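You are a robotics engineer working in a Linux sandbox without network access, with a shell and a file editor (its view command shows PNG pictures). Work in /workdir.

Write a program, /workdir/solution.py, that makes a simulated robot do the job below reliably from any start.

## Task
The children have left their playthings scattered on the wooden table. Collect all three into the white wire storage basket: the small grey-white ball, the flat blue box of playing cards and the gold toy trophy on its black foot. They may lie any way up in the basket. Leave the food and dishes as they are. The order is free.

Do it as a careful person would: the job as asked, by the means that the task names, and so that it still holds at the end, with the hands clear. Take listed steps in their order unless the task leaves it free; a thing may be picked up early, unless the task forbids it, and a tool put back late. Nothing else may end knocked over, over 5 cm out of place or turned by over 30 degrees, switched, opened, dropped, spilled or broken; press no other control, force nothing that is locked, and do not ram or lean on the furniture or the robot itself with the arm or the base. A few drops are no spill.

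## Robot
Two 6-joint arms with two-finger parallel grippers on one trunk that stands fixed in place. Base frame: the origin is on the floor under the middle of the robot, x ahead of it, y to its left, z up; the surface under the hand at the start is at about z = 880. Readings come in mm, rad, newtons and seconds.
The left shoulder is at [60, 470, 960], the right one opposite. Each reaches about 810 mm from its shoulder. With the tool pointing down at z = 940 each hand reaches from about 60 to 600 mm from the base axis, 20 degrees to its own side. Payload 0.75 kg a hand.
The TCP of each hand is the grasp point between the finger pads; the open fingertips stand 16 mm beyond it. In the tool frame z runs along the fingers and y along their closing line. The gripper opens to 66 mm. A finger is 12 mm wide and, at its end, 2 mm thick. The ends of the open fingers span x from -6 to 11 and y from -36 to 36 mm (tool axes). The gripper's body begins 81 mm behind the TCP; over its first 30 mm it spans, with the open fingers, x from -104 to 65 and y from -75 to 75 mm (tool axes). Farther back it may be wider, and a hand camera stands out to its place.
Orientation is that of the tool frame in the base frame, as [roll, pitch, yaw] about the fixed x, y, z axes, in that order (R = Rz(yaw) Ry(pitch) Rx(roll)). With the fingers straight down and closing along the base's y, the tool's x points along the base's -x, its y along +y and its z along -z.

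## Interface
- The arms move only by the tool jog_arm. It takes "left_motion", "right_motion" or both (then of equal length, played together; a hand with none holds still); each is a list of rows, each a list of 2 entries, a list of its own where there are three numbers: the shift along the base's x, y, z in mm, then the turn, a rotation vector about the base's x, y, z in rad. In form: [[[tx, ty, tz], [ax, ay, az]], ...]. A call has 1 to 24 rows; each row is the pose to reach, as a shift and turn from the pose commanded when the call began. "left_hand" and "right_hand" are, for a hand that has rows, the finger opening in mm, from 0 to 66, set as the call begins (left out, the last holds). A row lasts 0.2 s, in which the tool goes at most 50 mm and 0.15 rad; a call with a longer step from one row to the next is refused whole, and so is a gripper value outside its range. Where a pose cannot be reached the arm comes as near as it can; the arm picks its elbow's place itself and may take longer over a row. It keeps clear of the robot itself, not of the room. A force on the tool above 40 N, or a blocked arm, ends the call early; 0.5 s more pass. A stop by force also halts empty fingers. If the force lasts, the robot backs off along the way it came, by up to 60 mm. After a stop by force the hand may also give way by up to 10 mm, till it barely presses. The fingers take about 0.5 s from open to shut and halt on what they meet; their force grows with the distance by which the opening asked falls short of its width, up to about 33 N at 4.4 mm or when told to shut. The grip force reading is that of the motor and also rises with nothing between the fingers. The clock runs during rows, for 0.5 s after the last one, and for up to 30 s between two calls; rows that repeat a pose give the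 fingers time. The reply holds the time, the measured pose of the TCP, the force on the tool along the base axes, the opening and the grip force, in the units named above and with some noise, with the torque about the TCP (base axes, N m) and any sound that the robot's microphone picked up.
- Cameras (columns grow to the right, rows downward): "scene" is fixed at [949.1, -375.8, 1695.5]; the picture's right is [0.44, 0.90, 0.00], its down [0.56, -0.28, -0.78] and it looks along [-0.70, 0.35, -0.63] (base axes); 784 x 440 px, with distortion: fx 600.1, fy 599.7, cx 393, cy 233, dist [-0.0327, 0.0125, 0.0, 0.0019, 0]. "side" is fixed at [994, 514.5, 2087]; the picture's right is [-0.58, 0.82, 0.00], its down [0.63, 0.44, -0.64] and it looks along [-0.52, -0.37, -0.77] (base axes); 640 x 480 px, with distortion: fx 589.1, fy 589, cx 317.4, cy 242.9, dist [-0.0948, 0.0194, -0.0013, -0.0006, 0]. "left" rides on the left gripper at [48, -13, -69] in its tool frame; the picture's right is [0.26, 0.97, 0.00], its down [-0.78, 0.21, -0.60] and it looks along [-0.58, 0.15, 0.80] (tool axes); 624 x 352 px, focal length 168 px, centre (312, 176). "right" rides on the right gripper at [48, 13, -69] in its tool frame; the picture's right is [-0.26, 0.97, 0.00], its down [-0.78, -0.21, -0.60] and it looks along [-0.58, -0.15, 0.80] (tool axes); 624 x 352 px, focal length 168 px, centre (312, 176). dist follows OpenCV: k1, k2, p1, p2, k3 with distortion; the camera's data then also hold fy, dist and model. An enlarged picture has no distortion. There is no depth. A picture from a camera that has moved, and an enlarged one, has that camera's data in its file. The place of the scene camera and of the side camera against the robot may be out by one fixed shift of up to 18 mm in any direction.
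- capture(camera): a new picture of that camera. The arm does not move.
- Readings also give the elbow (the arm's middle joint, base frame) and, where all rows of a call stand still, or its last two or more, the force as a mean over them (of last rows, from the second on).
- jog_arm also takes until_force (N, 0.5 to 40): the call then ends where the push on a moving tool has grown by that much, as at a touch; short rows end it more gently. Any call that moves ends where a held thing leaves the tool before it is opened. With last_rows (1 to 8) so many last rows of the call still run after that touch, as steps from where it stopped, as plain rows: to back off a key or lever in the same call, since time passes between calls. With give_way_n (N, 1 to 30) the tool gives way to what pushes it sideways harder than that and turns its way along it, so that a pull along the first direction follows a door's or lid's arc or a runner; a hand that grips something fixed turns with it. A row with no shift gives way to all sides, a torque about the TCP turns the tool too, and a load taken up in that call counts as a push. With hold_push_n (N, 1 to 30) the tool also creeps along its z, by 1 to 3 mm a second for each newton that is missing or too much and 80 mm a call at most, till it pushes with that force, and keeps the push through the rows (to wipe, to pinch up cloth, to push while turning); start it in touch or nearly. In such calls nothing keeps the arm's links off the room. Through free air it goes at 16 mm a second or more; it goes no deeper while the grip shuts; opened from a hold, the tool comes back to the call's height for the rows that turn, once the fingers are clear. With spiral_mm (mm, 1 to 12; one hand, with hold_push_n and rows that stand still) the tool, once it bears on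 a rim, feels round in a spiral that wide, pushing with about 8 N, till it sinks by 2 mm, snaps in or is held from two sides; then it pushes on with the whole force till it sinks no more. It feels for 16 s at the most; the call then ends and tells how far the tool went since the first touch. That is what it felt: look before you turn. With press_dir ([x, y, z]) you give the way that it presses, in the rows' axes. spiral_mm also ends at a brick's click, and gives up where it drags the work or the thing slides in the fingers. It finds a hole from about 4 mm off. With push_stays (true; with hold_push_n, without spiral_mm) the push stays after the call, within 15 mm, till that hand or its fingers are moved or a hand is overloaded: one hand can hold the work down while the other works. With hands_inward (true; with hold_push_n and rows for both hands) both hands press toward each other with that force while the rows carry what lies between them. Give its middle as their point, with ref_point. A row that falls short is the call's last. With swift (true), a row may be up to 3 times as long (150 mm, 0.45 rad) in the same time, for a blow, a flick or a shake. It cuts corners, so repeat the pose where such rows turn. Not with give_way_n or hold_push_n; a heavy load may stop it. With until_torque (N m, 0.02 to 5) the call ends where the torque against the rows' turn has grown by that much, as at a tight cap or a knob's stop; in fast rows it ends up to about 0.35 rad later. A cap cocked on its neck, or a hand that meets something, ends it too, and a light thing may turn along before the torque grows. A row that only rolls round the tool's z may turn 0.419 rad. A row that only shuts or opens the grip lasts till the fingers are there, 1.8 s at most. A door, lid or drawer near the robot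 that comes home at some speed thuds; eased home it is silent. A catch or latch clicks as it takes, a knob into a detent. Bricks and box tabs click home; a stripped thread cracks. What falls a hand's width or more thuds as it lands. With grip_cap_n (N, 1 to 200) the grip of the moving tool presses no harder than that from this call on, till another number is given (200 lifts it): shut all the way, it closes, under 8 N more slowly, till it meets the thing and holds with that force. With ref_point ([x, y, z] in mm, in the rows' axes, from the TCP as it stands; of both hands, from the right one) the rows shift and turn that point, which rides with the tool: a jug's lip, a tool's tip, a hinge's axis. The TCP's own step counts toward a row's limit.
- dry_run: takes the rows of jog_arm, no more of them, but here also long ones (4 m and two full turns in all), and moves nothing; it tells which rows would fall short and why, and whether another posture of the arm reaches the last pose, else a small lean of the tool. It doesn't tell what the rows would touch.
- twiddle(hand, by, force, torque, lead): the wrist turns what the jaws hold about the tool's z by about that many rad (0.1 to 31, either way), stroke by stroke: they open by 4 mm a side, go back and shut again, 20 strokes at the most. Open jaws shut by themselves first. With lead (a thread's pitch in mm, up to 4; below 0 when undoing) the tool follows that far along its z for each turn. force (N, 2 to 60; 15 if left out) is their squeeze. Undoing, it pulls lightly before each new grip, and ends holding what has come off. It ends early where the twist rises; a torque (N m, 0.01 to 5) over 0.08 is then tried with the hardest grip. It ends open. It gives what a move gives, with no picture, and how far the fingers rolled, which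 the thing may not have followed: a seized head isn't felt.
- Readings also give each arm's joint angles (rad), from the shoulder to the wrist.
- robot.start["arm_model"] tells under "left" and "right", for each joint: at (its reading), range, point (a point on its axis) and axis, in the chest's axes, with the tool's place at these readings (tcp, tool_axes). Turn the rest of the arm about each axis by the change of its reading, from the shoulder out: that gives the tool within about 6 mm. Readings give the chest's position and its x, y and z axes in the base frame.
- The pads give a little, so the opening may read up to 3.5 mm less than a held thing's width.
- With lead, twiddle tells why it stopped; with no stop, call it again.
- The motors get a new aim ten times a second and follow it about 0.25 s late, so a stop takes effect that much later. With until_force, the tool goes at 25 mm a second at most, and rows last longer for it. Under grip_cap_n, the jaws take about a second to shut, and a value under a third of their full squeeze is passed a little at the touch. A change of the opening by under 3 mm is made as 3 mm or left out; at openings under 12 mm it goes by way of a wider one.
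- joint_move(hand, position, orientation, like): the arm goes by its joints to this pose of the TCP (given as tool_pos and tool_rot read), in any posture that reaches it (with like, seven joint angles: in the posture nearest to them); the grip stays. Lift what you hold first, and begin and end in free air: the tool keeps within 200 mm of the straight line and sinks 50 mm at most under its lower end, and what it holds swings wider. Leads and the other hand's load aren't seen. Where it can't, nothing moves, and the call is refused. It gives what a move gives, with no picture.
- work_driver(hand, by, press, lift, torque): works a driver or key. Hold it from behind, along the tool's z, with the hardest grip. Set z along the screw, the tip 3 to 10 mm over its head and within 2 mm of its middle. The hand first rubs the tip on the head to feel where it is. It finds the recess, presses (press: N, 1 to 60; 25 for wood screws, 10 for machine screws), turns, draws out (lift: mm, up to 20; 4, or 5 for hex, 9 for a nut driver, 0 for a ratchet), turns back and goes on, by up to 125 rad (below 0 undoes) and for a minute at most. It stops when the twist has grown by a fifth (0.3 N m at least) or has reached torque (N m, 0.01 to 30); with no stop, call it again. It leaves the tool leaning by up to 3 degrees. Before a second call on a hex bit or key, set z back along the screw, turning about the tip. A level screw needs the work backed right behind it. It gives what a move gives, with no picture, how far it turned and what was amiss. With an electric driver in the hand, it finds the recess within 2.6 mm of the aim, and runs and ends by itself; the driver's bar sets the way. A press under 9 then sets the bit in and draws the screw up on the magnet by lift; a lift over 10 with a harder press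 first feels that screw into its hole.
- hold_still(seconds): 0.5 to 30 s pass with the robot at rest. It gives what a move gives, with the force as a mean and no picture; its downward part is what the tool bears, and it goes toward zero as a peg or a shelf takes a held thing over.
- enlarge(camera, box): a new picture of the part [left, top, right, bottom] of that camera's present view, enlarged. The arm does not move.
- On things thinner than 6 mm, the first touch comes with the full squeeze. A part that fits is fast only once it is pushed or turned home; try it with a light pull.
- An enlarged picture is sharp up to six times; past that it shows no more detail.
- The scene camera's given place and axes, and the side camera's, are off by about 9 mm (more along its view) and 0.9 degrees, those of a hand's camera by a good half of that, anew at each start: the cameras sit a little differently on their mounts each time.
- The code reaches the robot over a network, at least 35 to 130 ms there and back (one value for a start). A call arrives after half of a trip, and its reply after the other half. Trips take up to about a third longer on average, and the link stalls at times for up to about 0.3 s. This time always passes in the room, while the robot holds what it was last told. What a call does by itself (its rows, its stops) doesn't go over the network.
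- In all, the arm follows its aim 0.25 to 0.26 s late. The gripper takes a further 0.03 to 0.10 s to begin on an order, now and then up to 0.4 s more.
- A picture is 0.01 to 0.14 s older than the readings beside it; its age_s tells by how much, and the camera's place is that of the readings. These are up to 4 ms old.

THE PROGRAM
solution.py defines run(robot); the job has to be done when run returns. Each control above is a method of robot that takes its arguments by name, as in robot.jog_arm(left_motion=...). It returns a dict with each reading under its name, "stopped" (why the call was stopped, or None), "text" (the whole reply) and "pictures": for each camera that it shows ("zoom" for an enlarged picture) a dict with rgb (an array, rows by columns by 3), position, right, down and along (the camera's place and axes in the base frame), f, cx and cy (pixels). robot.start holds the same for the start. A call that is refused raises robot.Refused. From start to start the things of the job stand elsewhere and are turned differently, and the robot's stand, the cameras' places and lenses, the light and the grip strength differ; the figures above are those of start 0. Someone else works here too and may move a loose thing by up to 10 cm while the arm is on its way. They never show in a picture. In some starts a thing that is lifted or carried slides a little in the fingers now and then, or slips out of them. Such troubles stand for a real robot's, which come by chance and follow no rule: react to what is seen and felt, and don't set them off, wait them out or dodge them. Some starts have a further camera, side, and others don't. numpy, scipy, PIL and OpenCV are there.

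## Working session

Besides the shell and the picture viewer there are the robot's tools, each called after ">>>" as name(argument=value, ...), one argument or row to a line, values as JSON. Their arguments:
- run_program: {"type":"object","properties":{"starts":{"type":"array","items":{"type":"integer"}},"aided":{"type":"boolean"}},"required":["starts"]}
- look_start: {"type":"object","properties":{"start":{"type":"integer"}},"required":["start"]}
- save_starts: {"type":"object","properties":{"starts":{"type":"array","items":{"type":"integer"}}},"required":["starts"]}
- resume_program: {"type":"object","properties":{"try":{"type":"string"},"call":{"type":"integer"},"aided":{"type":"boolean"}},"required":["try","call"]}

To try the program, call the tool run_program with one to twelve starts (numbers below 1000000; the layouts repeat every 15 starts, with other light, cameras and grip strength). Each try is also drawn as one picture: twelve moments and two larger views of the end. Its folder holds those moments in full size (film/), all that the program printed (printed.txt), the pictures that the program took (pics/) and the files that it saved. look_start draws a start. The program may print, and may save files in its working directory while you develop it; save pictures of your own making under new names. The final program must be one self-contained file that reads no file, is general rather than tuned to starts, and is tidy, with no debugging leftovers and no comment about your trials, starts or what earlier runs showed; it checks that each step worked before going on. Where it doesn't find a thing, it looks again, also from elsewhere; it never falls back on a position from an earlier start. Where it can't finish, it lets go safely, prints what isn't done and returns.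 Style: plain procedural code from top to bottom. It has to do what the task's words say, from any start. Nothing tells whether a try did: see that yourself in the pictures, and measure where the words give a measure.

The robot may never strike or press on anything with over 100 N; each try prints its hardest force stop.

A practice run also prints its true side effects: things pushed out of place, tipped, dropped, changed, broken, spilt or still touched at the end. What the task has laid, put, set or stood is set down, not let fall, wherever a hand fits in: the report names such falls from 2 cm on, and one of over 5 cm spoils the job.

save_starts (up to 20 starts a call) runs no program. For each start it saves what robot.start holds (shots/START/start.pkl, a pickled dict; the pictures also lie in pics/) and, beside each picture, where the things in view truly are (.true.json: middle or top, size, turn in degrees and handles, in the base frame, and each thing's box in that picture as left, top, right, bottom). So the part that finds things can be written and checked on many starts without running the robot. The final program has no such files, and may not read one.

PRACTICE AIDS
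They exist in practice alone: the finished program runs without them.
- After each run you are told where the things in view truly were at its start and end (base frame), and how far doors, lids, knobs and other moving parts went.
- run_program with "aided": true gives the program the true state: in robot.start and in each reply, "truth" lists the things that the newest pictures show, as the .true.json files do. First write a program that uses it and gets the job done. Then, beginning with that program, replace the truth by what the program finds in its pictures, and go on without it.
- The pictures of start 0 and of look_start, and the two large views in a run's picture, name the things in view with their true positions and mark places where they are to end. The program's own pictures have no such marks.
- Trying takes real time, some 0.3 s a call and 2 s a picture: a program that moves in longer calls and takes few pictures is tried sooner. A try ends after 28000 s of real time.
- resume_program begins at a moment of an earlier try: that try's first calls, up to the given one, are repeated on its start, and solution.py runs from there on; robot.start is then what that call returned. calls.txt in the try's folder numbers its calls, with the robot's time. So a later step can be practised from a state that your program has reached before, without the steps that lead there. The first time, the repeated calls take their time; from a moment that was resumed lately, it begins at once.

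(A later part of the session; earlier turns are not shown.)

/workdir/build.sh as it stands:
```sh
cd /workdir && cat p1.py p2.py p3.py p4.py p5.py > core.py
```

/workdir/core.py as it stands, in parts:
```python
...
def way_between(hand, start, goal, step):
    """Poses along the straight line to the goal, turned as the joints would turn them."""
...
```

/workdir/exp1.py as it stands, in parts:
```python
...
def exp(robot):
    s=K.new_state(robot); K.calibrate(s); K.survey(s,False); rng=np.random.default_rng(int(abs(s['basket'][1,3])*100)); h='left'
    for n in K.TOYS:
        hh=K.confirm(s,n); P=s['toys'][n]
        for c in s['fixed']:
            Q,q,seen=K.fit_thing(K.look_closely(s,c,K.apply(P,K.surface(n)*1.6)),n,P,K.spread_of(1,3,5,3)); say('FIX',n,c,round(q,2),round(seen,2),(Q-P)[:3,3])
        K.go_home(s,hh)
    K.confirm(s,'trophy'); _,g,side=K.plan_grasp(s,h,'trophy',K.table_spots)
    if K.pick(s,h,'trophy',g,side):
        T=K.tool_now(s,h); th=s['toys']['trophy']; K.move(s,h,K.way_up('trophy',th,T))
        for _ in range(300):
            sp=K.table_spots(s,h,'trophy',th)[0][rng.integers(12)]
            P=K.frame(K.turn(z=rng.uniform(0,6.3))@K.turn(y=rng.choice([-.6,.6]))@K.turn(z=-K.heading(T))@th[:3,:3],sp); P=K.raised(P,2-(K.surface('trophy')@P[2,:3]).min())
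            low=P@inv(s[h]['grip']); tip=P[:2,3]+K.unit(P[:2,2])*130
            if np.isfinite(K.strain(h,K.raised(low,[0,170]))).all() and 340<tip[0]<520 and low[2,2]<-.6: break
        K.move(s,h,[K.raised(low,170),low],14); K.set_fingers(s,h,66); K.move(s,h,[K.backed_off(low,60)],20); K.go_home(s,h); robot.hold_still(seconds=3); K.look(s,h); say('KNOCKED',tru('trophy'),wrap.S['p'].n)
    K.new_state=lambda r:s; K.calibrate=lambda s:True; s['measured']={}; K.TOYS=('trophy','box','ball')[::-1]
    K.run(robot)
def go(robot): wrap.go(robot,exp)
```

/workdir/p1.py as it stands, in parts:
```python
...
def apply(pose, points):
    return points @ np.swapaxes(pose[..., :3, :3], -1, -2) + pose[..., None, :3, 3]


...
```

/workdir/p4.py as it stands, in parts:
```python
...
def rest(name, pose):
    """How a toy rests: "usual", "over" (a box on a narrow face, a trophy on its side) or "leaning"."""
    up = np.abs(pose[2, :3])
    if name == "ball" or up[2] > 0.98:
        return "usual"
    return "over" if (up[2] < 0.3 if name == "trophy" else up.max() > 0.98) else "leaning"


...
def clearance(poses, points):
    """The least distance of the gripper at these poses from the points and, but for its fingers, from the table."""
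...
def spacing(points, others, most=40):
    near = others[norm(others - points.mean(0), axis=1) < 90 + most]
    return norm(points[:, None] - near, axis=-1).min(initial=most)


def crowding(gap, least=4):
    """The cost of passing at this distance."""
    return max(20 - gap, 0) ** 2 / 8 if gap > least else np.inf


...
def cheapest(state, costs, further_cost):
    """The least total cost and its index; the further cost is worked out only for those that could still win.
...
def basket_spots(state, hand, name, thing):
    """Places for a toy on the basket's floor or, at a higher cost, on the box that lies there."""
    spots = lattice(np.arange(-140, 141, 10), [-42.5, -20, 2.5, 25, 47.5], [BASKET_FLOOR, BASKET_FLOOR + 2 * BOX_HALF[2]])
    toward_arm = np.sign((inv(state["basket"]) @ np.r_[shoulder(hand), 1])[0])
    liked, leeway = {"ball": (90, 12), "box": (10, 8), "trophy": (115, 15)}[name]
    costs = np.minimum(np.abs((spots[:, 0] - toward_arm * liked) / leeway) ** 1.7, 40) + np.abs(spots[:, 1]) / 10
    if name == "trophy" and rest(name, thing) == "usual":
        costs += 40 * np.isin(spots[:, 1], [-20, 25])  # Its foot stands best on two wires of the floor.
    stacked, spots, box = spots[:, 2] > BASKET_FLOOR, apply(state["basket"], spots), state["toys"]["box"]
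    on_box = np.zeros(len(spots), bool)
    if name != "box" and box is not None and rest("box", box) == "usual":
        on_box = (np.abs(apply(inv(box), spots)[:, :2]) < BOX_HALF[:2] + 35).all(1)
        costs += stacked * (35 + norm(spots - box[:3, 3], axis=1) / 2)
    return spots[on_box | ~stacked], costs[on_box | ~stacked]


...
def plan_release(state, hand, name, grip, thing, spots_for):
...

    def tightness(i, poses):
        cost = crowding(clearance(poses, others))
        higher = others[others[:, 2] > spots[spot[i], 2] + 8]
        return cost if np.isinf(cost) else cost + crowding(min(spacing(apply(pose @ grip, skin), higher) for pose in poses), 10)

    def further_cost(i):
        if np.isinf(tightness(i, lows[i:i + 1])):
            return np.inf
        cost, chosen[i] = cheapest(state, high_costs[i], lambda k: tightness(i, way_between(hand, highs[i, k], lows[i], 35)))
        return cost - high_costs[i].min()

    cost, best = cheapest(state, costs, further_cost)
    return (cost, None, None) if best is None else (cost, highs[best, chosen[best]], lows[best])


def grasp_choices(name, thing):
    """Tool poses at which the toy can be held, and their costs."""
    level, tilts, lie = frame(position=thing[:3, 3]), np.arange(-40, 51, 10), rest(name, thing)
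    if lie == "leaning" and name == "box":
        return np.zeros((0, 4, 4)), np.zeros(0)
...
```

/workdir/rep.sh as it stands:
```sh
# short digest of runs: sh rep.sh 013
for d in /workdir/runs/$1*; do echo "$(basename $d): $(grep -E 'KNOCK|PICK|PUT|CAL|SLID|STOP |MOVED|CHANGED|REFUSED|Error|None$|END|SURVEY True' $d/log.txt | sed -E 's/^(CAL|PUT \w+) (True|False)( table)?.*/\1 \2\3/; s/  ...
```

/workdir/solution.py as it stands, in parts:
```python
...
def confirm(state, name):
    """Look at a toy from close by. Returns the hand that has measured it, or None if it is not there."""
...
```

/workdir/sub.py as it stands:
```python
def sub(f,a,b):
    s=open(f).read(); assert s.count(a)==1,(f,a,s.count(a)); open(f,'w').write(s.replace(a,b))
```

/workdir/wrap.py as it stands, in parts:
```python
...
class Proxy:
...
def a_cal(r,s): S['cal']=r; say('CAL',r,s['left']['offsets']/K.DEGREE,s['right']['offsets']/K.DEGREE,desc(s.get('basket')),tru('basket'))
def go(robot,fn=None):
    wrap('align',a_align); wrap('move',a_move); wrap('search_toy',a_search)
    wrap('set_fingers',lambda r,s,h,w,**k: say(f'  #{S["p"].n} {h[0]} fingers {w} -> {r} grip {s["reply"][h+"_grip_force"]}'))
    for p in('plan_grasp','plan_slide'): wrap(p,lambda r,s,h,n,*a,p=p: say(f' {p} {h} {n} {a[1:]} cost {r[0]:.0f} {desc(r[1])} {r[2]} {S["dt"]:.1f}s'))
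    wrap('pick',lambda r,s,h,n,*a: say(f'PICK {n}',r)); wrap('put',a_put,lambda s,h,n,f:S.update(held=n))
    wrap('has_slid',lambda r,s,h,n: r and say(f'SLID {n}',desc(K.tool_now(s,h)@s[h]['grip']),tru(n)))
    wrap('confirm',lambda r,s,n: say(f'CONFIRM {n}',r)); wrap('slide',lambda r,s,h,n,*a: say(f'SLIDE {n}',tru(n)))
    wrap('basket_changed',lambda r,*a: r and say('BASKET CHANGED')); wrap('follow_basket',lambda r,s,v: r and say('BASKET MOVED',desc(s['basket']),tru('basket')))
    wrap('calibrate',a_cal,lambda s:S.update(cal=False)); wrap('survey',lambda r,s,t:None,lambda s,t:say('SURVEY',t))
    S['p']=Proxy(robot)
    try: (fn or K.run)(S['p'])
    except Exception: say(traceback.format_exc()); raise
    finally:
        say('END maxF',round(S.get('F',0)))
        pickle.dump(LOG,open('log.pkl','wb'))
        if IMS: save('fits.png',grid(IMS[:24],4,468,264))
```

View /workdir/runs/021_start1003/film.png

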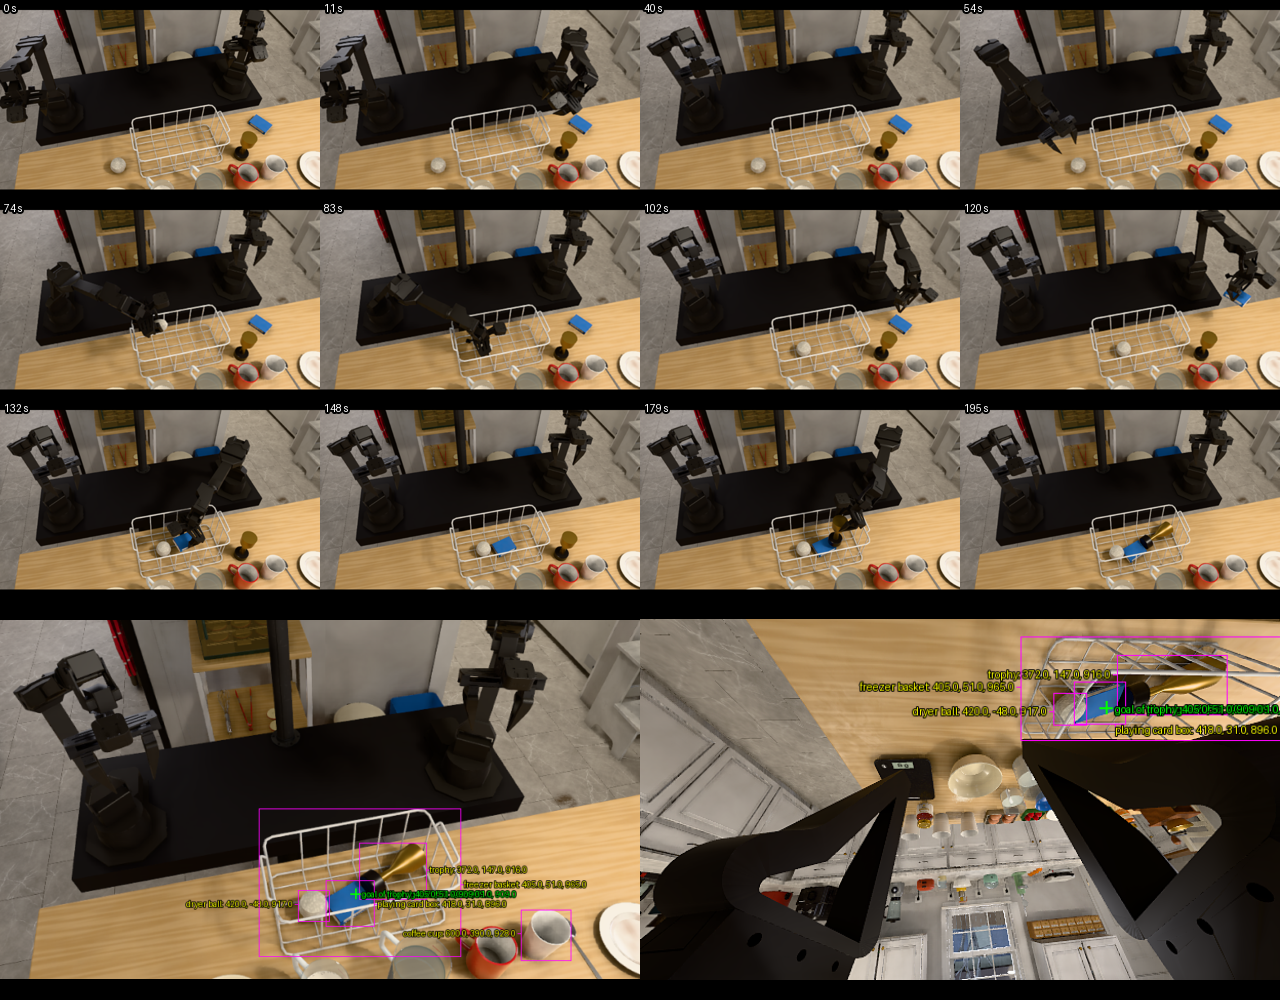

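```bash
cd /workdir; tail -32 runs/021_start1003/calls.txt | cut -c1-200; ls runs/021_start1003/pics | grep png | tail -22 | tr '\n' ' '
```

```text
109 158.7 s enlarge
110 162.7 s jog_arm
111 164.2 s jog_arm
112 166.0 s jog_arm
113 169.2 s jog_arm
114 169.2 s enlarge
115 173.6 s jog_arm
116 173.7 s enlarge
117 174.0 s capture
118 174.1 s capture
119 174.2 s capture
120 174.2 s capture
121 178.6 s jog_arm
122 178.6 s enlarge
123 178.9 s capture
124 179.0 s capture
125 179.1 s capture
126 179.1 s capture
127 182.0 s jog_arm
128 183.3 s jog_arm
129 185.8 s jog_arm
130 187.3 s jog_arm
131 188.7 s jog_arm
132 188.7 s enlarge
133 189.0 s enlarge
134 189.3 s enlarge
135 191.5 s jog_arm
136 194.9 s jog_arm
137 194.9 s capture
138 195.0 s capture
139 195.1 s capture
140 195.2 s capture
123_right.png 125_zoom.png 128_zoom.png 130_zoom.png 136_zoom.png 138_zoom.png 139_scene.png 140_side.png 141_left.png 142_right.png 144_zoom.png 145_scene.png 146_side.png 147_left.png 148_right.png 155_zoom.png 156_zoom.png 157_zoom.png 160_scene.png 161_side.png 162_left.png 163_right.png 
```

```bash
cd /workdir && for d in runs/016* runs/017*; do echo $d; grep -B7 'PUT trophy True baske' $d/log.txt | grep -E 'mv|fing|PUT' | cut -c1-150; done | head -70
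```

```text
runs/016_start106
  #168 l mv (406,-15,1027 y-45 t30 u-0.87) e[-1.9 -0.2  6.3] F[-13.  17.  -5.] w55.8  [true [404, -17, 981] y-38.0 t2]
  #169 l mv (410,-19,1015 y-45 t29 u-0.87) e[-0.4 -1.2 18.3] F[-11.  14.   1.] w55.8  [true [408, -20, 981] y-38.0 t1]
  #170 l fingers 66 -> 66.0 grip 0.0
  #171 l mv (413,-20,1046 y-45 t31 u-0.86) e[ 0.8 -0.2  3.2] F[-12.  21. -10.] w66.0  [true [404, -4, 976] y-50.0 t17]
  #172 l mv (382,8,1104 y-45 t34 u-0.83) e[0.8 1.8 3.4] F[ 11. -15.   5.] w66.0  [true [417, 14, 964] y-39.0 t34]
  #174 l mv (351,39,1201 y-45 t39 u-0.77) e[-0.2 -0.8  3.3] F[  1.   1. -11.] w66.0  [true [417, 14, 964] y-39.0 t34]
PUT trophy True baske (413,-22,971 y46 t0 u1.00) [true [417, 14, 964] y-39.0 t34]
runs/016_start112
  #169 l mv (408,43,1029 y-45 t21 u-0.93) e[-0.8  0.7  1. ] F[-9. 11. -6.] w56.8  [true [403, 45, 973] y8.0 t1]
  #170 l mv (412,39,1019 y-45 t20 u-0.94) e[-1.7  0.5  1.1] F[-12.  15.  -6.] w56.8  [true [406, 40, 963] y8.0 t1]
  #171 l fingers 66 -> 66.0 grip 0.1
  #172 l mv (411,39,1043 y-45 t21 u-0.93) e[ 0.7 -0.4 -0.7] F[-10.  14. -10.] w66.0  [true [407, 40, 961] y8.0 t0]
  #173 l mv (375,75,1112 y-45 t25 u-0.90) e[0.1 2.3 5.8] F[ 13. -17.   7.] w66.0  [true [407, 40, 961] y8.0 t0]
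  #175 l mv (339,112,1205 y-45 t30 u-0.86) e[-1.3 -0.1  3.5] F[ 1.  0. -9.] w66.0  [true [407, 40, 961] y8.0 t0]
PUT trophy True baske (413,38,962 y0 t-1 u1.00) [true [407, 40, 961] y8.0 t0]
runs/016_start113
  #177 l mv (358,135,1030 y-66 t2 u-1.00) e[-0.5  0.5 -1.3] F[-3.  4. -1.] w56.2  [true [354, 137, 973] y-6.0 t1]
  #178 l mv (360,132,1017 y-66 t0 u-1.00) e[ 0.3 -1.1  0.7] F[-12.  14.  -8.] w56.2  [true [357, 133, 962] y-6.0 t0]
  #179 l fingers 66 -> 65.9 grip 0.0
  #180 l mv (361,129,1042 y-66 t1 u-1.00) e[-0.4 -0.4  1.8] F[-14.  15. -10.] w65.9  [true [357, 133, 961] y-6.0 t0]
  #181 l mv (356,151,1105 y-66 t10 u-0.99) e[-0.3 -1.3  0.9] F[ 15. -17.  11.] w65.9  [true [357, 133, 961] y-6.0 t0]
  #183 l mv (351,173,1202 y-66 t20 u-0.94) e[ 0.   0.7 -0.1] F[ -1.   0. -10.] w65.9  [true [357, 133, 961] y-6.0 t0]
PUT trophy True baske (361,128,962 y-12 t-1 u1.00) [true [357, 133, 961] y-6.0 t0]
runs/016_start13
  #137 l mv (411,161,1031 y90 t-31 u-0.86) e[0.7 0.9 0.8] F[1. 0. 3.] w56.6  [true [407, 163, 972] y154.0 t3]
  #138 l mv (411,159,1017 y90 t-30 u-0.87) e[ 0.5 -0.8  4.3] F[ 2. -1.  7.] w56.6  [true [407, 161, 962] y154.0 t2]
  #139 l fingers 66 -> 66.0 grip 0.0
  #140 l mv (412,158,1044 y90 t-30 u-0.86) e[-2.1 -0.2  2.9] F[ 2. -1. -8.] w66.0  [true [405, 161, 961] y154.0 t0]
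  #141 l mv (411,169,1106 y91 t-36 u-0.81) e[ 0.5 -0.5  1.3] F[-1. -1. -7.] w66.0  [true [405, 161, 961] y154.0 t0]
  #143 l mv (411,181,1204 y90 t-40 u-0.77) e[ 1.5 -1.  -0.2] F[-15.   5. -13.] w66.0  [true [405, 161, 961] y154.0 t0]
PUT trophy True baske (413,160,964 y-30 t-3 u1.00) [true [405, 161, 961] y154.0 t0]
runs/017_start110
  #133 l mv (406,65,1031 y-59 t12 u-0.98) e[-0.3 -0.9  0.7] F[-19.  21. -13.] w56.8  [true [405, 68, 968] y147.0 t1]
  #134 l mv (407,61,1019 y-59 t10 u-0.98) e[-0.9 -1.   5.6] F[-18.  22.  -9.] w56.8  [true [406, 65, 961] y147.0 t0]
  #135 l fingers 66 -> 66.0 grip 0.1
  #136 l mv (407,60,1047 y-59 t11 u-0.98) e[ 0.5 -0.1  4.2] F[-18.  23. -13.] w66.0  [true [406, 65, 961] y147.0 t0]
  #137 l mv (391,88,1112 y-59 t20 u-0.94) e[-0.3 -2.   4.3] F[ 19. -20.  14.] w66.0  [true [406, 65, 961] y147.0 t0]
  #139 l mv (375,115,1205 y-59 t30 u-0.87) e[-0.9  0.1  0.5] F[ -1.   0. -11.] w66.0  [true [406, 65, 961] y147.0 t0]
PUT trophy True baske (405,64,962 y-29 t-1 u1.00) [true [406, 65, 961] y147.0 t0]
runs/017_start111
runs/017_start117
  #123 l mv (457,118,1030 y-60 t11 u-0.98) e[0.8 0.5 1.6] F[-21.  18. -12.] w56.6  [true [458, 114, 976] y159.0 t2]
  #124 l mv (459,115,1018 y-60 t9 u-0.99) e[0.4 1.3 1.1] F[-21.  19. -12.] w56.6  [true [459, 113, 963] y159.0 t1]
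  #125 l fingers 66 -> 66.1 grip 0.0
  #126 l mv (459,116,1041 y-60 t9 u-0.99) e[-1.1  1.   4.3] F[-22.  18. -11.] w66.1  [true [458, 113, 961] y159.0 t0]
  #127 l mv (444,141,1110 y-59 t19 u-0.94) e[-0.8  0.4  1.2] F[ 20. -16.  12.] w66.1  [true [458, 113, 961] y159.0 t0]
  #129 l mv (428,168,1203 y-60 t29 u-0.87) e[0.6 0.3 4. ] F[10. -7.  5.] w66.1  [true [458, 113, 961] y159.0 t0]
PUT trophy True baske (459,116,962 y-30 t-1 u1.00) [true [458, 113, 961] y159.0 t0]
runs/017_start128
  #163 l mv (366,94,1032 y-51 t21 u-0.93) e[ 0.8 -0.9  6.3] F[-2.  3.  4.] w56.6  [true [362, 95, 981] y-45.0 t1]
  #164 l mv (367,93,1019 y-51 t20 u-0.94) e[ 1.6 -2.7 19.3] F[ 4. -6. 22.] w56.6  [true [363, 94, 981] y-45.0 t1]
  #165 l fingers 66 -> 65.9 grip 0.1
  #166 l mv (368,92,1046 y-52 t21 u-0.93) e[ 0.6 -1.7  0.5] F[ -1.   1. -10.] w65.9  [true [363, 94, 981] y-45.0 t0]
  #167 l mv (361,101,1108 y-51 t25 u-0.91) e[ 0.1 -1.1 -0.7] F[ 5. -4. -5.] w65.9  [true [363, 94, 981] y-45.0 t0]
  #169 l mv (353,110,1206 y-51 t30 u-0.86) e[-0.7  0.1  2.6] F[-12.  15. -18.] w65.9  [true [363, 94, 981] y-45.0 t0]
PUT trophy True baske (367,91,981 y-51 t-1 u1.00) [true [363, 94, 981] y-45.0 t0]
```

```bash
cd /workdir && printf "import sys; sys.path.insert(0,'/workdir')\nimport wrap\ndef run(robot): wrap.go(robot)\n" > tmp/sol_wrap.py; cp tmp/sol_wrap.py solution.py
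```

```text
(no output)
```

>>> run_program(
  starts=[1000,1003,1005,1006],
  aided=true,
)

```text
start 1000: the program ran to its end; ended at 188 s after 140 calls; force stops 0; side effects: none; picture: runs/022_start1000/film.png
truly, at the start (base frame, mm): dryer ball middle [339.0, -446.0, 911.0], turned 5.0 degrees; freezer basket middle [374.0, -62.0, 965.0], turned -1.0 degrees; playing card box middle [317.0, 359.0, 890.0], turned 13.0 degrees; trophy middle [492.0, 271.0, 955.0], turned 74.0 degrees; coffee cup middle [600.0, 290.0, 928.0], turned 90.0 degrees; mixing bowl middle [630.0, -350.0, 918.0], turned 90.0 degrees; kitchen scale tare button middle [604.0, -625.0, 899.0], slid to -0.0 (shut 0.0, open 2.0); table spoon middle [640.0, 380.0, 882.0], turned 95.0 degrees; used plate middle [640.0, 510.0, 891.0], turned 90.0 degrees
truly, at the end (base frame, mm): dryer ball middle [372.0, -152.0, 917.0], turned 82.0 degrees; freezer basket middle [374.0, -60.0, 965.0], turned -1.0 degrees; playing card box middle [372.0, -50.0, 896.0], turned -1.0 degrees; trophy middle [371.0, 53.0, 964.0], turned 22.0 degrees
truly, parts that move: kitchen scale tare button slides from 0 (shut) to 2 (open) mm: -0 at the start, -0 to -0 on the way, -0 at the end
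All three toys are in the basket.

start 1003: the program ran to its end; ended at 219 s after 153 calls; force stops 0; side effects: none; picture: runs/022_start1003/film.png
truly, at the start (base frame, mm): dryer ball middle [438.0, -217.0, 911.0], turned 42.0 degrees; freezer basket middle [405.0, 50.0, 965.0], turned -180.0 degrees; playing card box middle [367.0, 473.0, 890.0], turned 121.0 degrees; trophy middle [495.0, 314.0, 955.0], turned -172.0 degrees
truly, at the end (base frame, mm): dryer ball middle [407.0, -9.0, 917.0], turned 71.0 degrees; freezer basket middle [405.0, 50.0, 965.0], turned 180.0 degrees; playing card box middle [406.0, 78.0, 896.0], turned -1.0 degrees; trophy middle [408.0, 170.0, 961.0], turned 143.0 degrees; coffee cup middle [600.0, 390.0, 928.0], turned 90.0 degrees
truly, parts that move: kitchen scale tare button slides from 0 (shut) to 2 (open) mm: -0 at the start, -0 to -0 on the way, -0 at the end
All three toys are in the basket.

start 1005: the program ran to its end; ended at 192 s after 139 calls; force stops 0; side effects: none; picture: runs/022_start1005/film.png
truly, at the start (base frame, mm): dryer ball middle [342.0, -303.0, 911.0], turned 163.0 degrees; freezer basket middle [378.0, 46.0, 965.0], turned 6.0 degrees; playing card box middle [376.0, 403.0, 890.0], turned -6.0 degrees; trophy middle [481.0, 332.0, 955.0], turned -136.0 degrees; coffee cup middle [600.0, 390.0, 928.0], turned 90.0 degrees; kitchen scale tare button middle [604.0, -525.0, 899.0], slid to -0.0 (shut 0.0, open 2.0); table spoon middle [640.0, 480.0, 882.0], turned 95.0 degrees; red mug middle [598.0, 263.0, 926.0], turned -90.0 degrees
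truly, at the end (base frame, mm): dryer ball middle [385.0, -23.0, 917.0], turned -130.0 degrees; freezer basket middle [378.0, 46.0, 965.0], turned 6.0 degrees; playing card box middle [375.0, 63.0, 896.0], turned 6.0 degrees; trophy middle [366.0, 159.0, 964.0], turned 165.0 degrees
truly, parts that move: kitchen scale tare button slides from 0 (shut) to 2 (open) mm: -0 at the start, -0 to -0 on the way, -0 at the end
All three toys are in the basket.

start 1006: the program ran to its end; ended at 293 s after 205 calls; force stops 0; side effects: none; picture: runs/022_start1006/film.png
truly, at the start (base frame, mm): dryer ball middle [443.0, -366.0, 911.0], turned 83.0 degrees; freezer basket middle [405.0, -100.0, 965.0], turned -180.0 degrees; playing card box middle [376.0, 210.0, 890.0], turned 61.0 degrees; trophy middle [382.0, 306.0, 955.0], turned -84.0 degrees; mixing bowl middle [630.0, -400.0, 918.0], turned 90.0 degrees; used plate middle [640.0, 460.0, 891.0], turned 90.0 degrees; table sponge middle [600.0, 650.0, 896.0]; table spoon middle [640.0, 330.0, 882.0], turned 95.0 degrees; coffee cup middle [600.0, 240.0, 928.0], turned 90.0 degrees
truly, at the end (base frame, mm): dryer ball middle [410.0, -183.0, 917.0], turned -113.0 degrees; freezer basket middle [405.0, -100.0, 965.0], turned 180.0 degrees; playing card box middle [411.0, -79.0, 896.0], turned 0.0 degrees; trophy middle [404.0, 17.0, 965.0], turned -54.0 degrees
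All three toys are in the basket.
```

```bash
cd /workdir && sh rep.sh 022 | cut -c1-600; for d in runs/022*100[056]; do echo $d; grep -B22 'PUT trophy True baske' $d/log.txt | grep -E 'mv|fing|PUT|fit t' | cut -c1-150; done | head -70
```

```text
022_start1000: CAL;PICK ball;PUT ball;PICK box;PUT box;PICK trophy;PUT trophy;END maxF 29; All three toys are in the basket.
022_start1003: CAL;MOVED 31 dryer ball [438, -217, 911] [380, -233, 911];PICK ball False;PICK ball;PUT ball;PICK box;PUT box;PICK trophy;PUT trophy;END maxF 26; All three toys are in the basket.
022_start1005: CAL;PICK ball;PUT ball;PICK box;PUT box;PICK trophy;PUT trophy;END maxF 29; All three toys are in the basket.
022_start1006: CAL;PICK ball;PUT ball;PICK trophy;SLID trophy (383,304,1132 y0 t-1 u10) [true [383, 304, 1132] y-84 t0];PUT trophy table;PICK box;PUT box;PICK trophy;STOP 159 stopped in row 8 (left hand): the held thing left the tool;PUT trophy False;PICK trophy;PUT trophy;END maxF 32; All three toys are in the basket.
runs/022_start1000
  #111 l fingers 0 -> 56.4 grip 32.6
  #112 l mv (486,277,1037 y-30 t30 u-0.87) e[ 0.4  0.2 -1.8] F[  0.  -0. -12.] w56.4  [true [482, 278, 978] y74.0 t0]
  #113 l mv (471,286,1202 y-30 t30 u-0.87) e[ 0.4 -0.  -1.4] F[-17.   6. -20.] w56.4  [true [467, 286, 1143] y74.0 t0]
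  #114 fit trophy q0.87 seen0.61 d[-0.2 -0.   0.1 -1.1  0.5  1.8] (27,0,50 y-27 t-25 u-0.87) [true [467, 286, 1143] y74.0 t0]
  #115 l mv (355,91,1204 y-76 t40 u-0.77) e[ 3.1 -0.1 -1.6] F[-14.  14. -18.] w56.4  [true [358, 81, 1147] y28.0 t10]
  #116 fit trophy q0.91 seen0.61 d[ 0.1 -0.2 -0.1 -0.8  0.5  1.4] (27,0,50 y-27 t-25 u-0.87) [true [358, 81, 1147] y28.0 t10]
  #121 l mv (372,24,1053 y-76 t32 u-0.85) e[-2.4 -0.9  0.2] F[ 3. -3.  4.] w56.2  [true [366, 21, 997] y25.0 t3]
  #122 fit trophy q0.91 seen0.60 d[ 0.4 -0.3 -0.2 -0.3 -0.1  1.1] (27,-0,49 y-27 t-25 u-0.88) [true [366, 21, 997] y25.0 t3]
  #127 l mv (371,18,1041 y-76 t31 u-0.85) e[-0.6  0.6  0.2] F[-11.  14.  -8.] w56.2  [true [367, 18, 985] y25.0 t2]
  #128 l mv (373,13,1029 y-76 t31 u-0.86) e[-0.   0.4  7.4] F[-12.  15.  -4.] w56.2  [true [370, 13, 980] y25.0 t2]
  #129 l fingers 66 -> 66.0 grip 0.0
  #130 l mv (373,13,1057 y-77 t31 u-0.86) e[-0.2 -0.2 -1.6] F[-13.  16. -10.] w66.0  [true [371, 53, 964] y22.0 t34]
  #131 l mv (366,48,1106 y-76 t35 u-0.82) e[-0.9  0.8  7.3] F[ 14. -15.   8.] w66.0  [true [371, 53, 964] y22.0 t34]
  #132 fit trophy q0.45 seen0.78 d[ 7.  -1.1  0.  -8.2 -1.8 -7.7] (365,9,972 y-46 t2 u1.00) [true [371, 53, 964] y22.0 t34]
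  #133 fit trophy q0.44 seen1.00 d[-3.3 -3.6  0.   2.   9.2  2.8] (375,20,982 y-46 t-7 u0.99) [true [371, 53, 964] y22.0 t34]
  #134 fit trophy q0.22 seen1.00 d[-1.  -2.2  0.   1.8 -1.6 -0.6] (375,10,979 y-46 t-4 u1.00) [true [371, 53, 964] y22.0 t34]
  #135 l mv (355,91,1204 y-76 t40 u-0.77) e[ 0.5 -0.2  2.1] F[ 5. -5. -0.] w66.0  [true [371, 53, 964] y22.0 t34]
PUT trophy True baske (373,11,979 y-46 t-2 u1.00) [true [371, 53, 964] y22.0 t34]
runs/022_start1005
  #110 l fingers 0 -> 56.1 grip 33.1
  #111 l mv (483,332,1035 y-15 t19 u-0.94) e[-4.   1.4 -6.8] F[  2.   0. -12.] w56.1  [true [476, 334, 973] y-136.0 t1]
  #112 l mv (483,332,1200 y-15 t19 u-0.94) e[ 2.7 -0.9 -2.7] F[-19.   5. -22.] w56.1  [true [485, 332, 1142] y-136.0 t0]
  #113 fit trophy q0.95 seen0.70 d[-0.3 -0.3  0.1 -1.1  0.5  1.5] (15,-1,52 y-14 t-18 u-0.95) [true [485, 332, 1142] y-136.0 t0]
  #114 l mv (345,158,1199 y-54 t19 u-0.94) e[2.3 0.9 1.1] F[-12.  13. -20.] w56.1  [true [347, 156, 1145] y-175.0 t1]
  #115 fit trophy q0.99 seen0.70 d[-0.2 -0.3  0.  -1.   0.5  1.5] (15,-1,52 y-15 t-18 u-0.95) [true [347, 156, 1145] y-175.0 t1]
  #120 l mv (363,134,1054 y-54 t19 u-0.94) e[-2.5  2.7  1.6] F[ 1. -0.  5.] w56.1  [true [360, 134, 1000] y-175.0 t1]
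  #121 fit trophy q0.95 seen0.70 d[-0.1 -0.3  0.  -0.9  0.4  1.5] (15,-1,52 y-15 t-18 u-0.95) [true [360, 134, 1000] y-175.0 t1]
  #126 l mv (363,133,1042 y-54 t19 u-0.94) e[-0.7 -0.1 -0.3] F[ 2. -0.  4.] w56.1  [true [362, 131, 987] y-175.0 t1]
  #127 l mv (366,130,1029 y-54 t19 u-0.94) e[-0.  -1.   7.3] F[ 1. -0. 11.] w56.1  [true [365, 128, 981] y-175.0 t1]
  #128 l fingers 66 -> 66.0 grip 0.1
  #129 l mv (365,130,1053 y-54 t20 u-0.94) e[-1.5 -0.5  0.9] F[-1. -0. -8.] w66.0  [true [366, 159, 964] y165.0 t33]
  #130 l mv (357,142,1102 y-54 t19 u-0.94) e[-0.8 -1.9 -0.7] F[ 1. -2. -8.] w66.0  [true [366, 159, 964] y165.0 t33]
  #131 fit trophy q0.53 seen1.00 d[-1.3 -9.5  0.  -5.3  0.6 -8. ] (361,128,970 y-39 t-9 u0.98) [true [366, 159, 964] y165.0 t33]
  #132 fit trophy q0.47 seen1.00 d[-2.2 -4.   0.  -9.9  1.   1.2] (356,128,979 y-39 t-6 u1.00) [true [366, 159, 964] y165.0 t33]
  #133 fit trophy q0.55 seen1.00 d[ 0.4  0.7 -0.   1.  -4.4 -5. ] (367,123,973 y-39 t-0 u1.00) [true [366, 159, 964] y165.0 t33]
  #134 l mv (345,158,1199 y-54 t19 u-0.94) e[ 1.7 -1.4  0.3] F[-12.  10. -16.] w66.0  [true [366, 159, 964] y165.0 t33]
PUT trophy True baske (366,127,978 y-39 t-1 u1.00) [true [366, 159, 964] y165.0 t33]
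runs/022_start1006
  #175 l mv (351,555,1035 y30 t30 u-0.87) e[-1.3 -0.5 -3.9] F[  3.   2. -13.] w56.0  [true [351, 553, 976] y24.0 t0]
  #176 l mv (336,546,1200 y30 t30 u-0.87) e[ 1.5  1.3 -0.8] F[-10.  -0. -17.] w56.0  [true [338, 547, 1144] y23.0 t0]
  #177 fit trophy q0.89 seen0.72 d[-0.1  0.2  0.  -0.6  1.1  1.7] (25,1,49 y27 t-25 u-0.87) [true [338, 547, 1144] y23.0 t0]
  #179 l mv (349,42,1202 y-45 t40 u-0.77) e[ 0.3 -0.7 -3. ] F[-12.  18. -19.] w56.0  [true [357, 35, 1146] y-51.0 t10]
  #180 fit trophy q0.92 seen0.69 d[-0.3  0.4  0.1 -0.1  0.7  1.1] (26,0,49 y27 t-26 u-0.87) [true [356, 35, 1146] y-51.0 t10]
  #185 l mv (397,-7,1052 y-45 t32 u-0.85) e[-1.8  0.5  0.8] F[-11.  16.  -7.] w56.0  [true [398, -8, 998] y-51.0 t3]
  #186 fit trophy q0.79 seen0.69 d[-0.3 -0.2  0.1  0.2  1.1  0.2] (26,0,48 y27 t-25 u-0.88) [true [398, -8, 998] y-51.0 t3]
  #191 l mv (400,-10,1040 y-45 t32 u-0.85) e[-0.   0.3 -0.8] F[-14.  19. -10.] w56.0  [true [401, -11, 985] y-51.0 t2]
  #192 l mv (404,-14,1028 y-45 t31 u-0.86) e[-0.3  0.9  6.7] F[-14.  18.  -5.] w56.0  [true [405, -14, 981] y-51.0 t1]
  #193 l mv (409,-18,1016 y-45 t30 u-0.87) e[ 1.1  0.5 19.3] F[-12.  17.   3.] w56.0  [true [408, -17, 982] y-51.0 t2]
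  #194 l fingers 66 -> 66.1 grip 0.0
  #195 l mv (411,-18,1044 y-44 t31 u-0.86) e[ 0.6 -0.7  3. ] F[-13.  20.  -8.] w66.1  [true [404, 17, 965] y-54.0 t29]
  #196 l mv (380,10,1105 y-45 t35 u-0.82) e[-0.3  0.6  4.2] F[ 14. -19.   7.] w66.1  [true [404, 17, 965] y-54.0 t29]
  #197 fit trophy q0.55 seen0.94 d[  0.5   0.1   0.   12.9   0.4 -10.6] (425,-21,957 y-75 t-1 u1.00) [true [404, 17, 965] y-54.0 t29]
  #198 fit trophy q0.45 seen0.98 d[-0.7 -0.2 -0.  10.2 -6.3 -6.5] (422,-27,961 y-75 t-2 u1.00) [true [404, 17, 965] y-54.0 t29]
  #199 fit trophy q0.45 seen1.00 d[-0.2  5.6 -0.   2.3  8.5  4. ] (414,-13,972 y-75 t-0 u1.00) [true [404, 17, 965] y-54.0 t29]
  #200 l mv (349,42,1202 y-45 t40 u-0.77) e[ 2.4 -0.2  4.3] F[ 0.  1. -9.] w66.1  [true [404, 17, 965] y-54.0 t29]
PUT trophy True baske (412,-21,968 y-75 t-2 u1.00) [true [404, 17, 965] y-54.0 t29]
```

```bash
cd /workdir && cat > tmp/e3.py <<'E'
import sys; sys.path.insert(0,'/workdir')
from sub import sub
sub('p4.py','''[-42.5, -20, 2.5, 25, 47.5]''','''np.arange(-40, 41, 20)''')
sub('p4.py','''    if name == "trophy" and rest(name, thing) == "usual":
        costs += 40 * np.isin(spots[:, 1], [-20, 25])  # Its foot stands best on two wires of the floor.
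''','')
sub('p4.py','''    def tightness(i, poses):
        cost = crowding(clearance(poses, others))
        higher = others[others[:, 2] > spots[spot[i], 2] + 8]
        return cost if np.isinf(cost) else cost + crowding(min(spacing(apply(pose @ grip, skin), higher) for pose in poses), 10)

    def further_cost(i):
        if np.isinf(tightness(i, lows[i:i + 1])):
            return np.inf
        cost, chosen[i] = cheapest(state, high_costs[i], lambda k: tightness(i, way_between(hand, highs[i, k], lows[i], 35)))
        return cost - high_costs[i].min()
''','''    def further_cost(i):
        higher = others[others[:, 2] > spots[spot[i], 2] + 8]
        room = spacing(apply(lows[i] @ grip, skin)[:, :2], higher[:, :2])
        if np.isinf(crowding(room, 10) + crowding(clearance(lows[i], others))):
            return np.inf

        def tightness(k):
            way = way_between(hand, highs[i, k], lows[i], 35)
            gaps = [room] + [spacing(points, higher) for points in apply(way @ grip, skin)]
            return crowding(clearance(way, others)) + crowding(min(gaps), 10)

        cost, chosen[i] = cheapest(state, high_costs[i], tightness)
        return cost - high_costs[i].min()
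''')
E
python3 tmp/e3.py; sh build.sh; OMP_NUM_THREADS=1 python3 tmp/t4.py 2>&1 | tail -50 | cut -c1-250 | sed 's/ba .*| bo /bo /'
```

```text
0 | 8s | bo 3 y-96 t20)>1 y-84 t20) u[10. -0. 16.] b0.71 | tr 9 y-15 t20)>15 y-84 t20) u[100.  -0.  82.] b0.74
1 | 9s | bo 7 y-29 t30)>12 y-90 t30) u[-20.  -0.  16.] b0.62 | tr 12 -75 t-20)>20 105 t-20) u[-110.   -0.   82.] b0.83
2 | 10s | bo 8 -154 t20)>6 y-90 t20) u[-20.   0.  16.] b0.81 | tr 5  y-0 t10)>9 y-90 t10) u[-110.    0.   82.] b0.73
3 | 3s | bo 4 y-67 t20)>6 y-78 t20) u[-20.   0.  16.] b0.76 | tr 5 y-15 t10)>10 y-78 t10) u[-110.    0.   82.] b0.71
4 | 4s | bo 2 y-18 t20)>3 y-81 t20) u[10. -0. 16.] b0.82 | tr 5 y-15 t10)>5 y-51 t10) u[100.   0.  82.] b0.84
5 | 5s | bo 6 y-51 t30)>5 y-90 t30) u[-20.   0.  16.] b0.68 | tr 6 y-30 t10)>12 y-60 t10) u[-110.    0.   82.] b0.76
6 | 10s | bo 10 y-90 t30)>11 y-75 t30) u[-10.  20.  16.] b0.80 | tr 14 y-60 t20)>22 y-45 t20) u[-100.    0.   82.] b0.72
7 | 6s | bo 14 -152 t-0)>22 y-90 t22) u[-10.   0.  33.] b0.77 | tr 11 180 t-20)>11 y90 t-20) u[-120.    0.   82.] b0.66
8 | 11s | bo 3 y-87 t20)>2 y-81 t20) u[10.  0. 16.] b0.83 | tr 11  y-0 t20)>15 y-81 t20) u[100.   0.  81.] b0.81
9 | 11s | bo 4  y34 t10)>6 y-81 t10) u[-20.  -0.  16.] b0.70 | tr 8 150 t-20)>5 y99 t-20) u[-120.    0.   82.] b0.83
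10 | 4s | bo 4 y-77 t20)>5 y-91 t20) u[10. -0. 16.] b0.83 | tr 14 165 t-30)>16 y89 t-30) u[110.   0.  82.] b0.94
11 | 6s | bo 2 y-16 t30)>3 y-90 t30) u[-10.   0.  17.] b0.87 | tr 7 y-15 t10)>6 y-75 t10) u[-100.    0.   82.] b0.71
12 | 11s | bo 10 y-73 t30)>12 y-90 t30) u[-20.   0.  16.] b0.83 | tr 7 y-30 t10)>13 y-60 t10) u[-110.   -0.   82.] b0.73
13 | 13s | bo 6  y31 t20)>10 y-90 t20) u[-30.   0.  16.] b0.85 | tr 19 120 t-30)>16 y90 t-30) u[-120.    0.   82.] b0.88
14 | 7s | bo 3  y14 t-0)>4 y-85 t-0) u[-10.  -0.  16.] b0.76 | tr 8  y-0 t30)>12  y35 t30) u[-120.   -0.   82.] b0.68
```

```bash
cd /workdir && python3 - <<'E'
from sub import sub
sub('wrap.py','def go(robot,fn=None):','def go(robot,fn=None,drop=False):')
sub('wrap.py',"    S['p']=Proxy(robot)\n","    S['p']=Proxy(robot)\n    if drop: S['p'].start=dict(robot.start,pictures={k:v for k,v in robot.start['pictures'].items() if k!='side'})\n")
s=open('exp1.py').read()
a=s.index("    for n in K.TOYS:"); b=s.index("    K.confirm(s,'trophy')")
s=s[:a]+s[b:]
open('exp1.py','w').write(s)
E
cp tmp/sol_exp1.py solution.py; cat solution.py
```

```text
import sys; sys.path.insert(0,'/workdir')
import exp1
def run(robot): exp1.go(robot)
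```

>>> run_program(
  starts=[111,120,1006,1003],
  aided=true,
)

```text
start 111: the program ran to its end; ended at 464 s after 210 calls; force stops 0; side effects: none; picture: runs/023_start111/film.png
truly, at the start (base frame, mm): dryer ball middle [350.0, -370.0, 911.0], turned -108.0 degrees; freezer basket middle [455.0, -50.0, 965.0], turned -180.0 degrees; playing card box middle [353.0, 322.0, 890.0], turned -180.0 degrees; trophy middle [428.0, 216.0, 955.0], turned 97.0 degrees
truly, at the end (base frame, mm): dryer ball middle [456.0, -129.0, 917.0], turned -48.0 degrees; freezer basket middle [455.0, -50.0, 965.0], turned -180.0 degrees; playing card box middle [451.0, -27.0, 896.0], turned -179.0 degrees; trophy middle [455.0, 10.0, 927.0], turned 180.0 degrees
truly, parts that move: kitchen scale tare button slides from 0 (shut) to 2 (open) mm: -0 at the start, -0 to -0 on the way, -0 at the end
All three toys are in the basket.

start 120: the program ran to its end; ended at 429 s after 239 calls; force stops 1, the hardest at 47 N; side effects: none; picture: runs/023_start120/film.png
truly, at the start (base frame, mm): dryer ball middle [342.0, -303.0, 911.0], turned 163.0 degrees; freezer basket middle [378.0, 46.0, 965.0], turned 6.0 degrees; playing card box middle [376.0, 403.0, 890.0], turned -6.0 degrees; trophy middle [481.0, 332.0, 955.0], turned -136.0 degrees; coffee cup middle [600.0, 390.0, 928.0], turned 90.0 degrees; kitchen scale tare button middle [604.0, -525.0, 899.0], slid to -0.0 (shut 0.0, open 2.0); table spoon middle [640.0, 480.0, 882.0], turned 95.0 degrees; red mug middle [598.0, 263.0, 926.0], turned -90.0 degrees
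truly, at the end (base frame, mm): dryer ball middle [390.0, -29.0, 917.0], turned -160.0 degrees; freezer basket middle [378.0, 46.0, 965.0], turned 6.0 degrees; playing card box middle [357.0, 410.0, 890.0], turned -11.0 degrees; trophy middle [369.0, 116.0, 961.0], turned 158.0 degrees; coffee cup middle [600.0, 390.0, 928.0], turned 90.0 degrees
truly, parts that move: kitchen scale tare button slides from 0 (shut) to 2 (open) mm: -0 at the start, -0 to -0 on the way, -0 at the end
Not done: not seen in the basket: box

start 1006: the program ran to its end; ended at 290 s after 168 calls; force stops 0; side effects: none; picture: runs/023_start1006/film.png
truly, at the start (base frame, mm): dryer ball middle [443.0, -366.0, 911.0], turned 83.0 degrees; freezer basket middle [405.0, -100.0, 965.0], turned -180.0 degrees; playing card box middle [376.0, 210.0, 890.0], turned 61.0 degrees; trophy middle [382.0, 306.0, 955.0], turned -84.0 degrees; mixing bowl middle [630.0, -400.0, 918.0], turned 90.0 degrees; used plate middle [640.0, 460.0, 891.0], turned 90.0 degrees; table sponge middle [600.0, 650.0, 896.0]; table spoon middle [640.0, 330.0, 882.0], turned 95.0 degrees; coffee cup middle [600.0, 240.0, 928.0], turned 90.0 degrees
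truly, at the end (base frame, mm): dryer ball middle [407.0, -188.0, 917.0], turned -114.0 degrees; freezer basket middle [405.0, -100.0, 965.0], turned 180.0 degrees; playing card box middle [409.0, -70.0, 896.0], turned 0.0 degrees; trophy middle [424.0, -73.0, 934.0], turned 15.0 degrees
All three toys are in the basket.

start 1003: the program ran to its end; ended at 282 s after 163 calls; force stops 0; side effects: none; picture: runs/023_start1003/film.png
truly, at the start (base frame, mm): dryer ball middle [438.0, -217.0, 911.0], turned 42.0 degrees; freezer basket middle [405.0, 50.0, 965.0], turned -180.0 degrees; playing card box middle [367.0, 473.0, 890.0], turned 121.0 degrees; trophy middle [495.0, 314.0, 955.0], turned -172.0 degrees
truly, at the end (base frame, mm): dryer ball middle [402.0, -17.0, 917.0], turned 101.0 degrees; freezer basket middle [405.0, 50.0, 965.0], turned -180.0 degrees; playing card box middle [391.0, 69.0, 896.0], turned -7.0 degrees; trophy middle [431.0, 118.0, 916.0], turned 27.0 degrees
truly, parts that move: kitchen scale tare button slides from 0 (shut) to 2 (open) mm: -0 at the start, -0 to -0 on the way, -0 at the end
All three toys are in the basket.
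```

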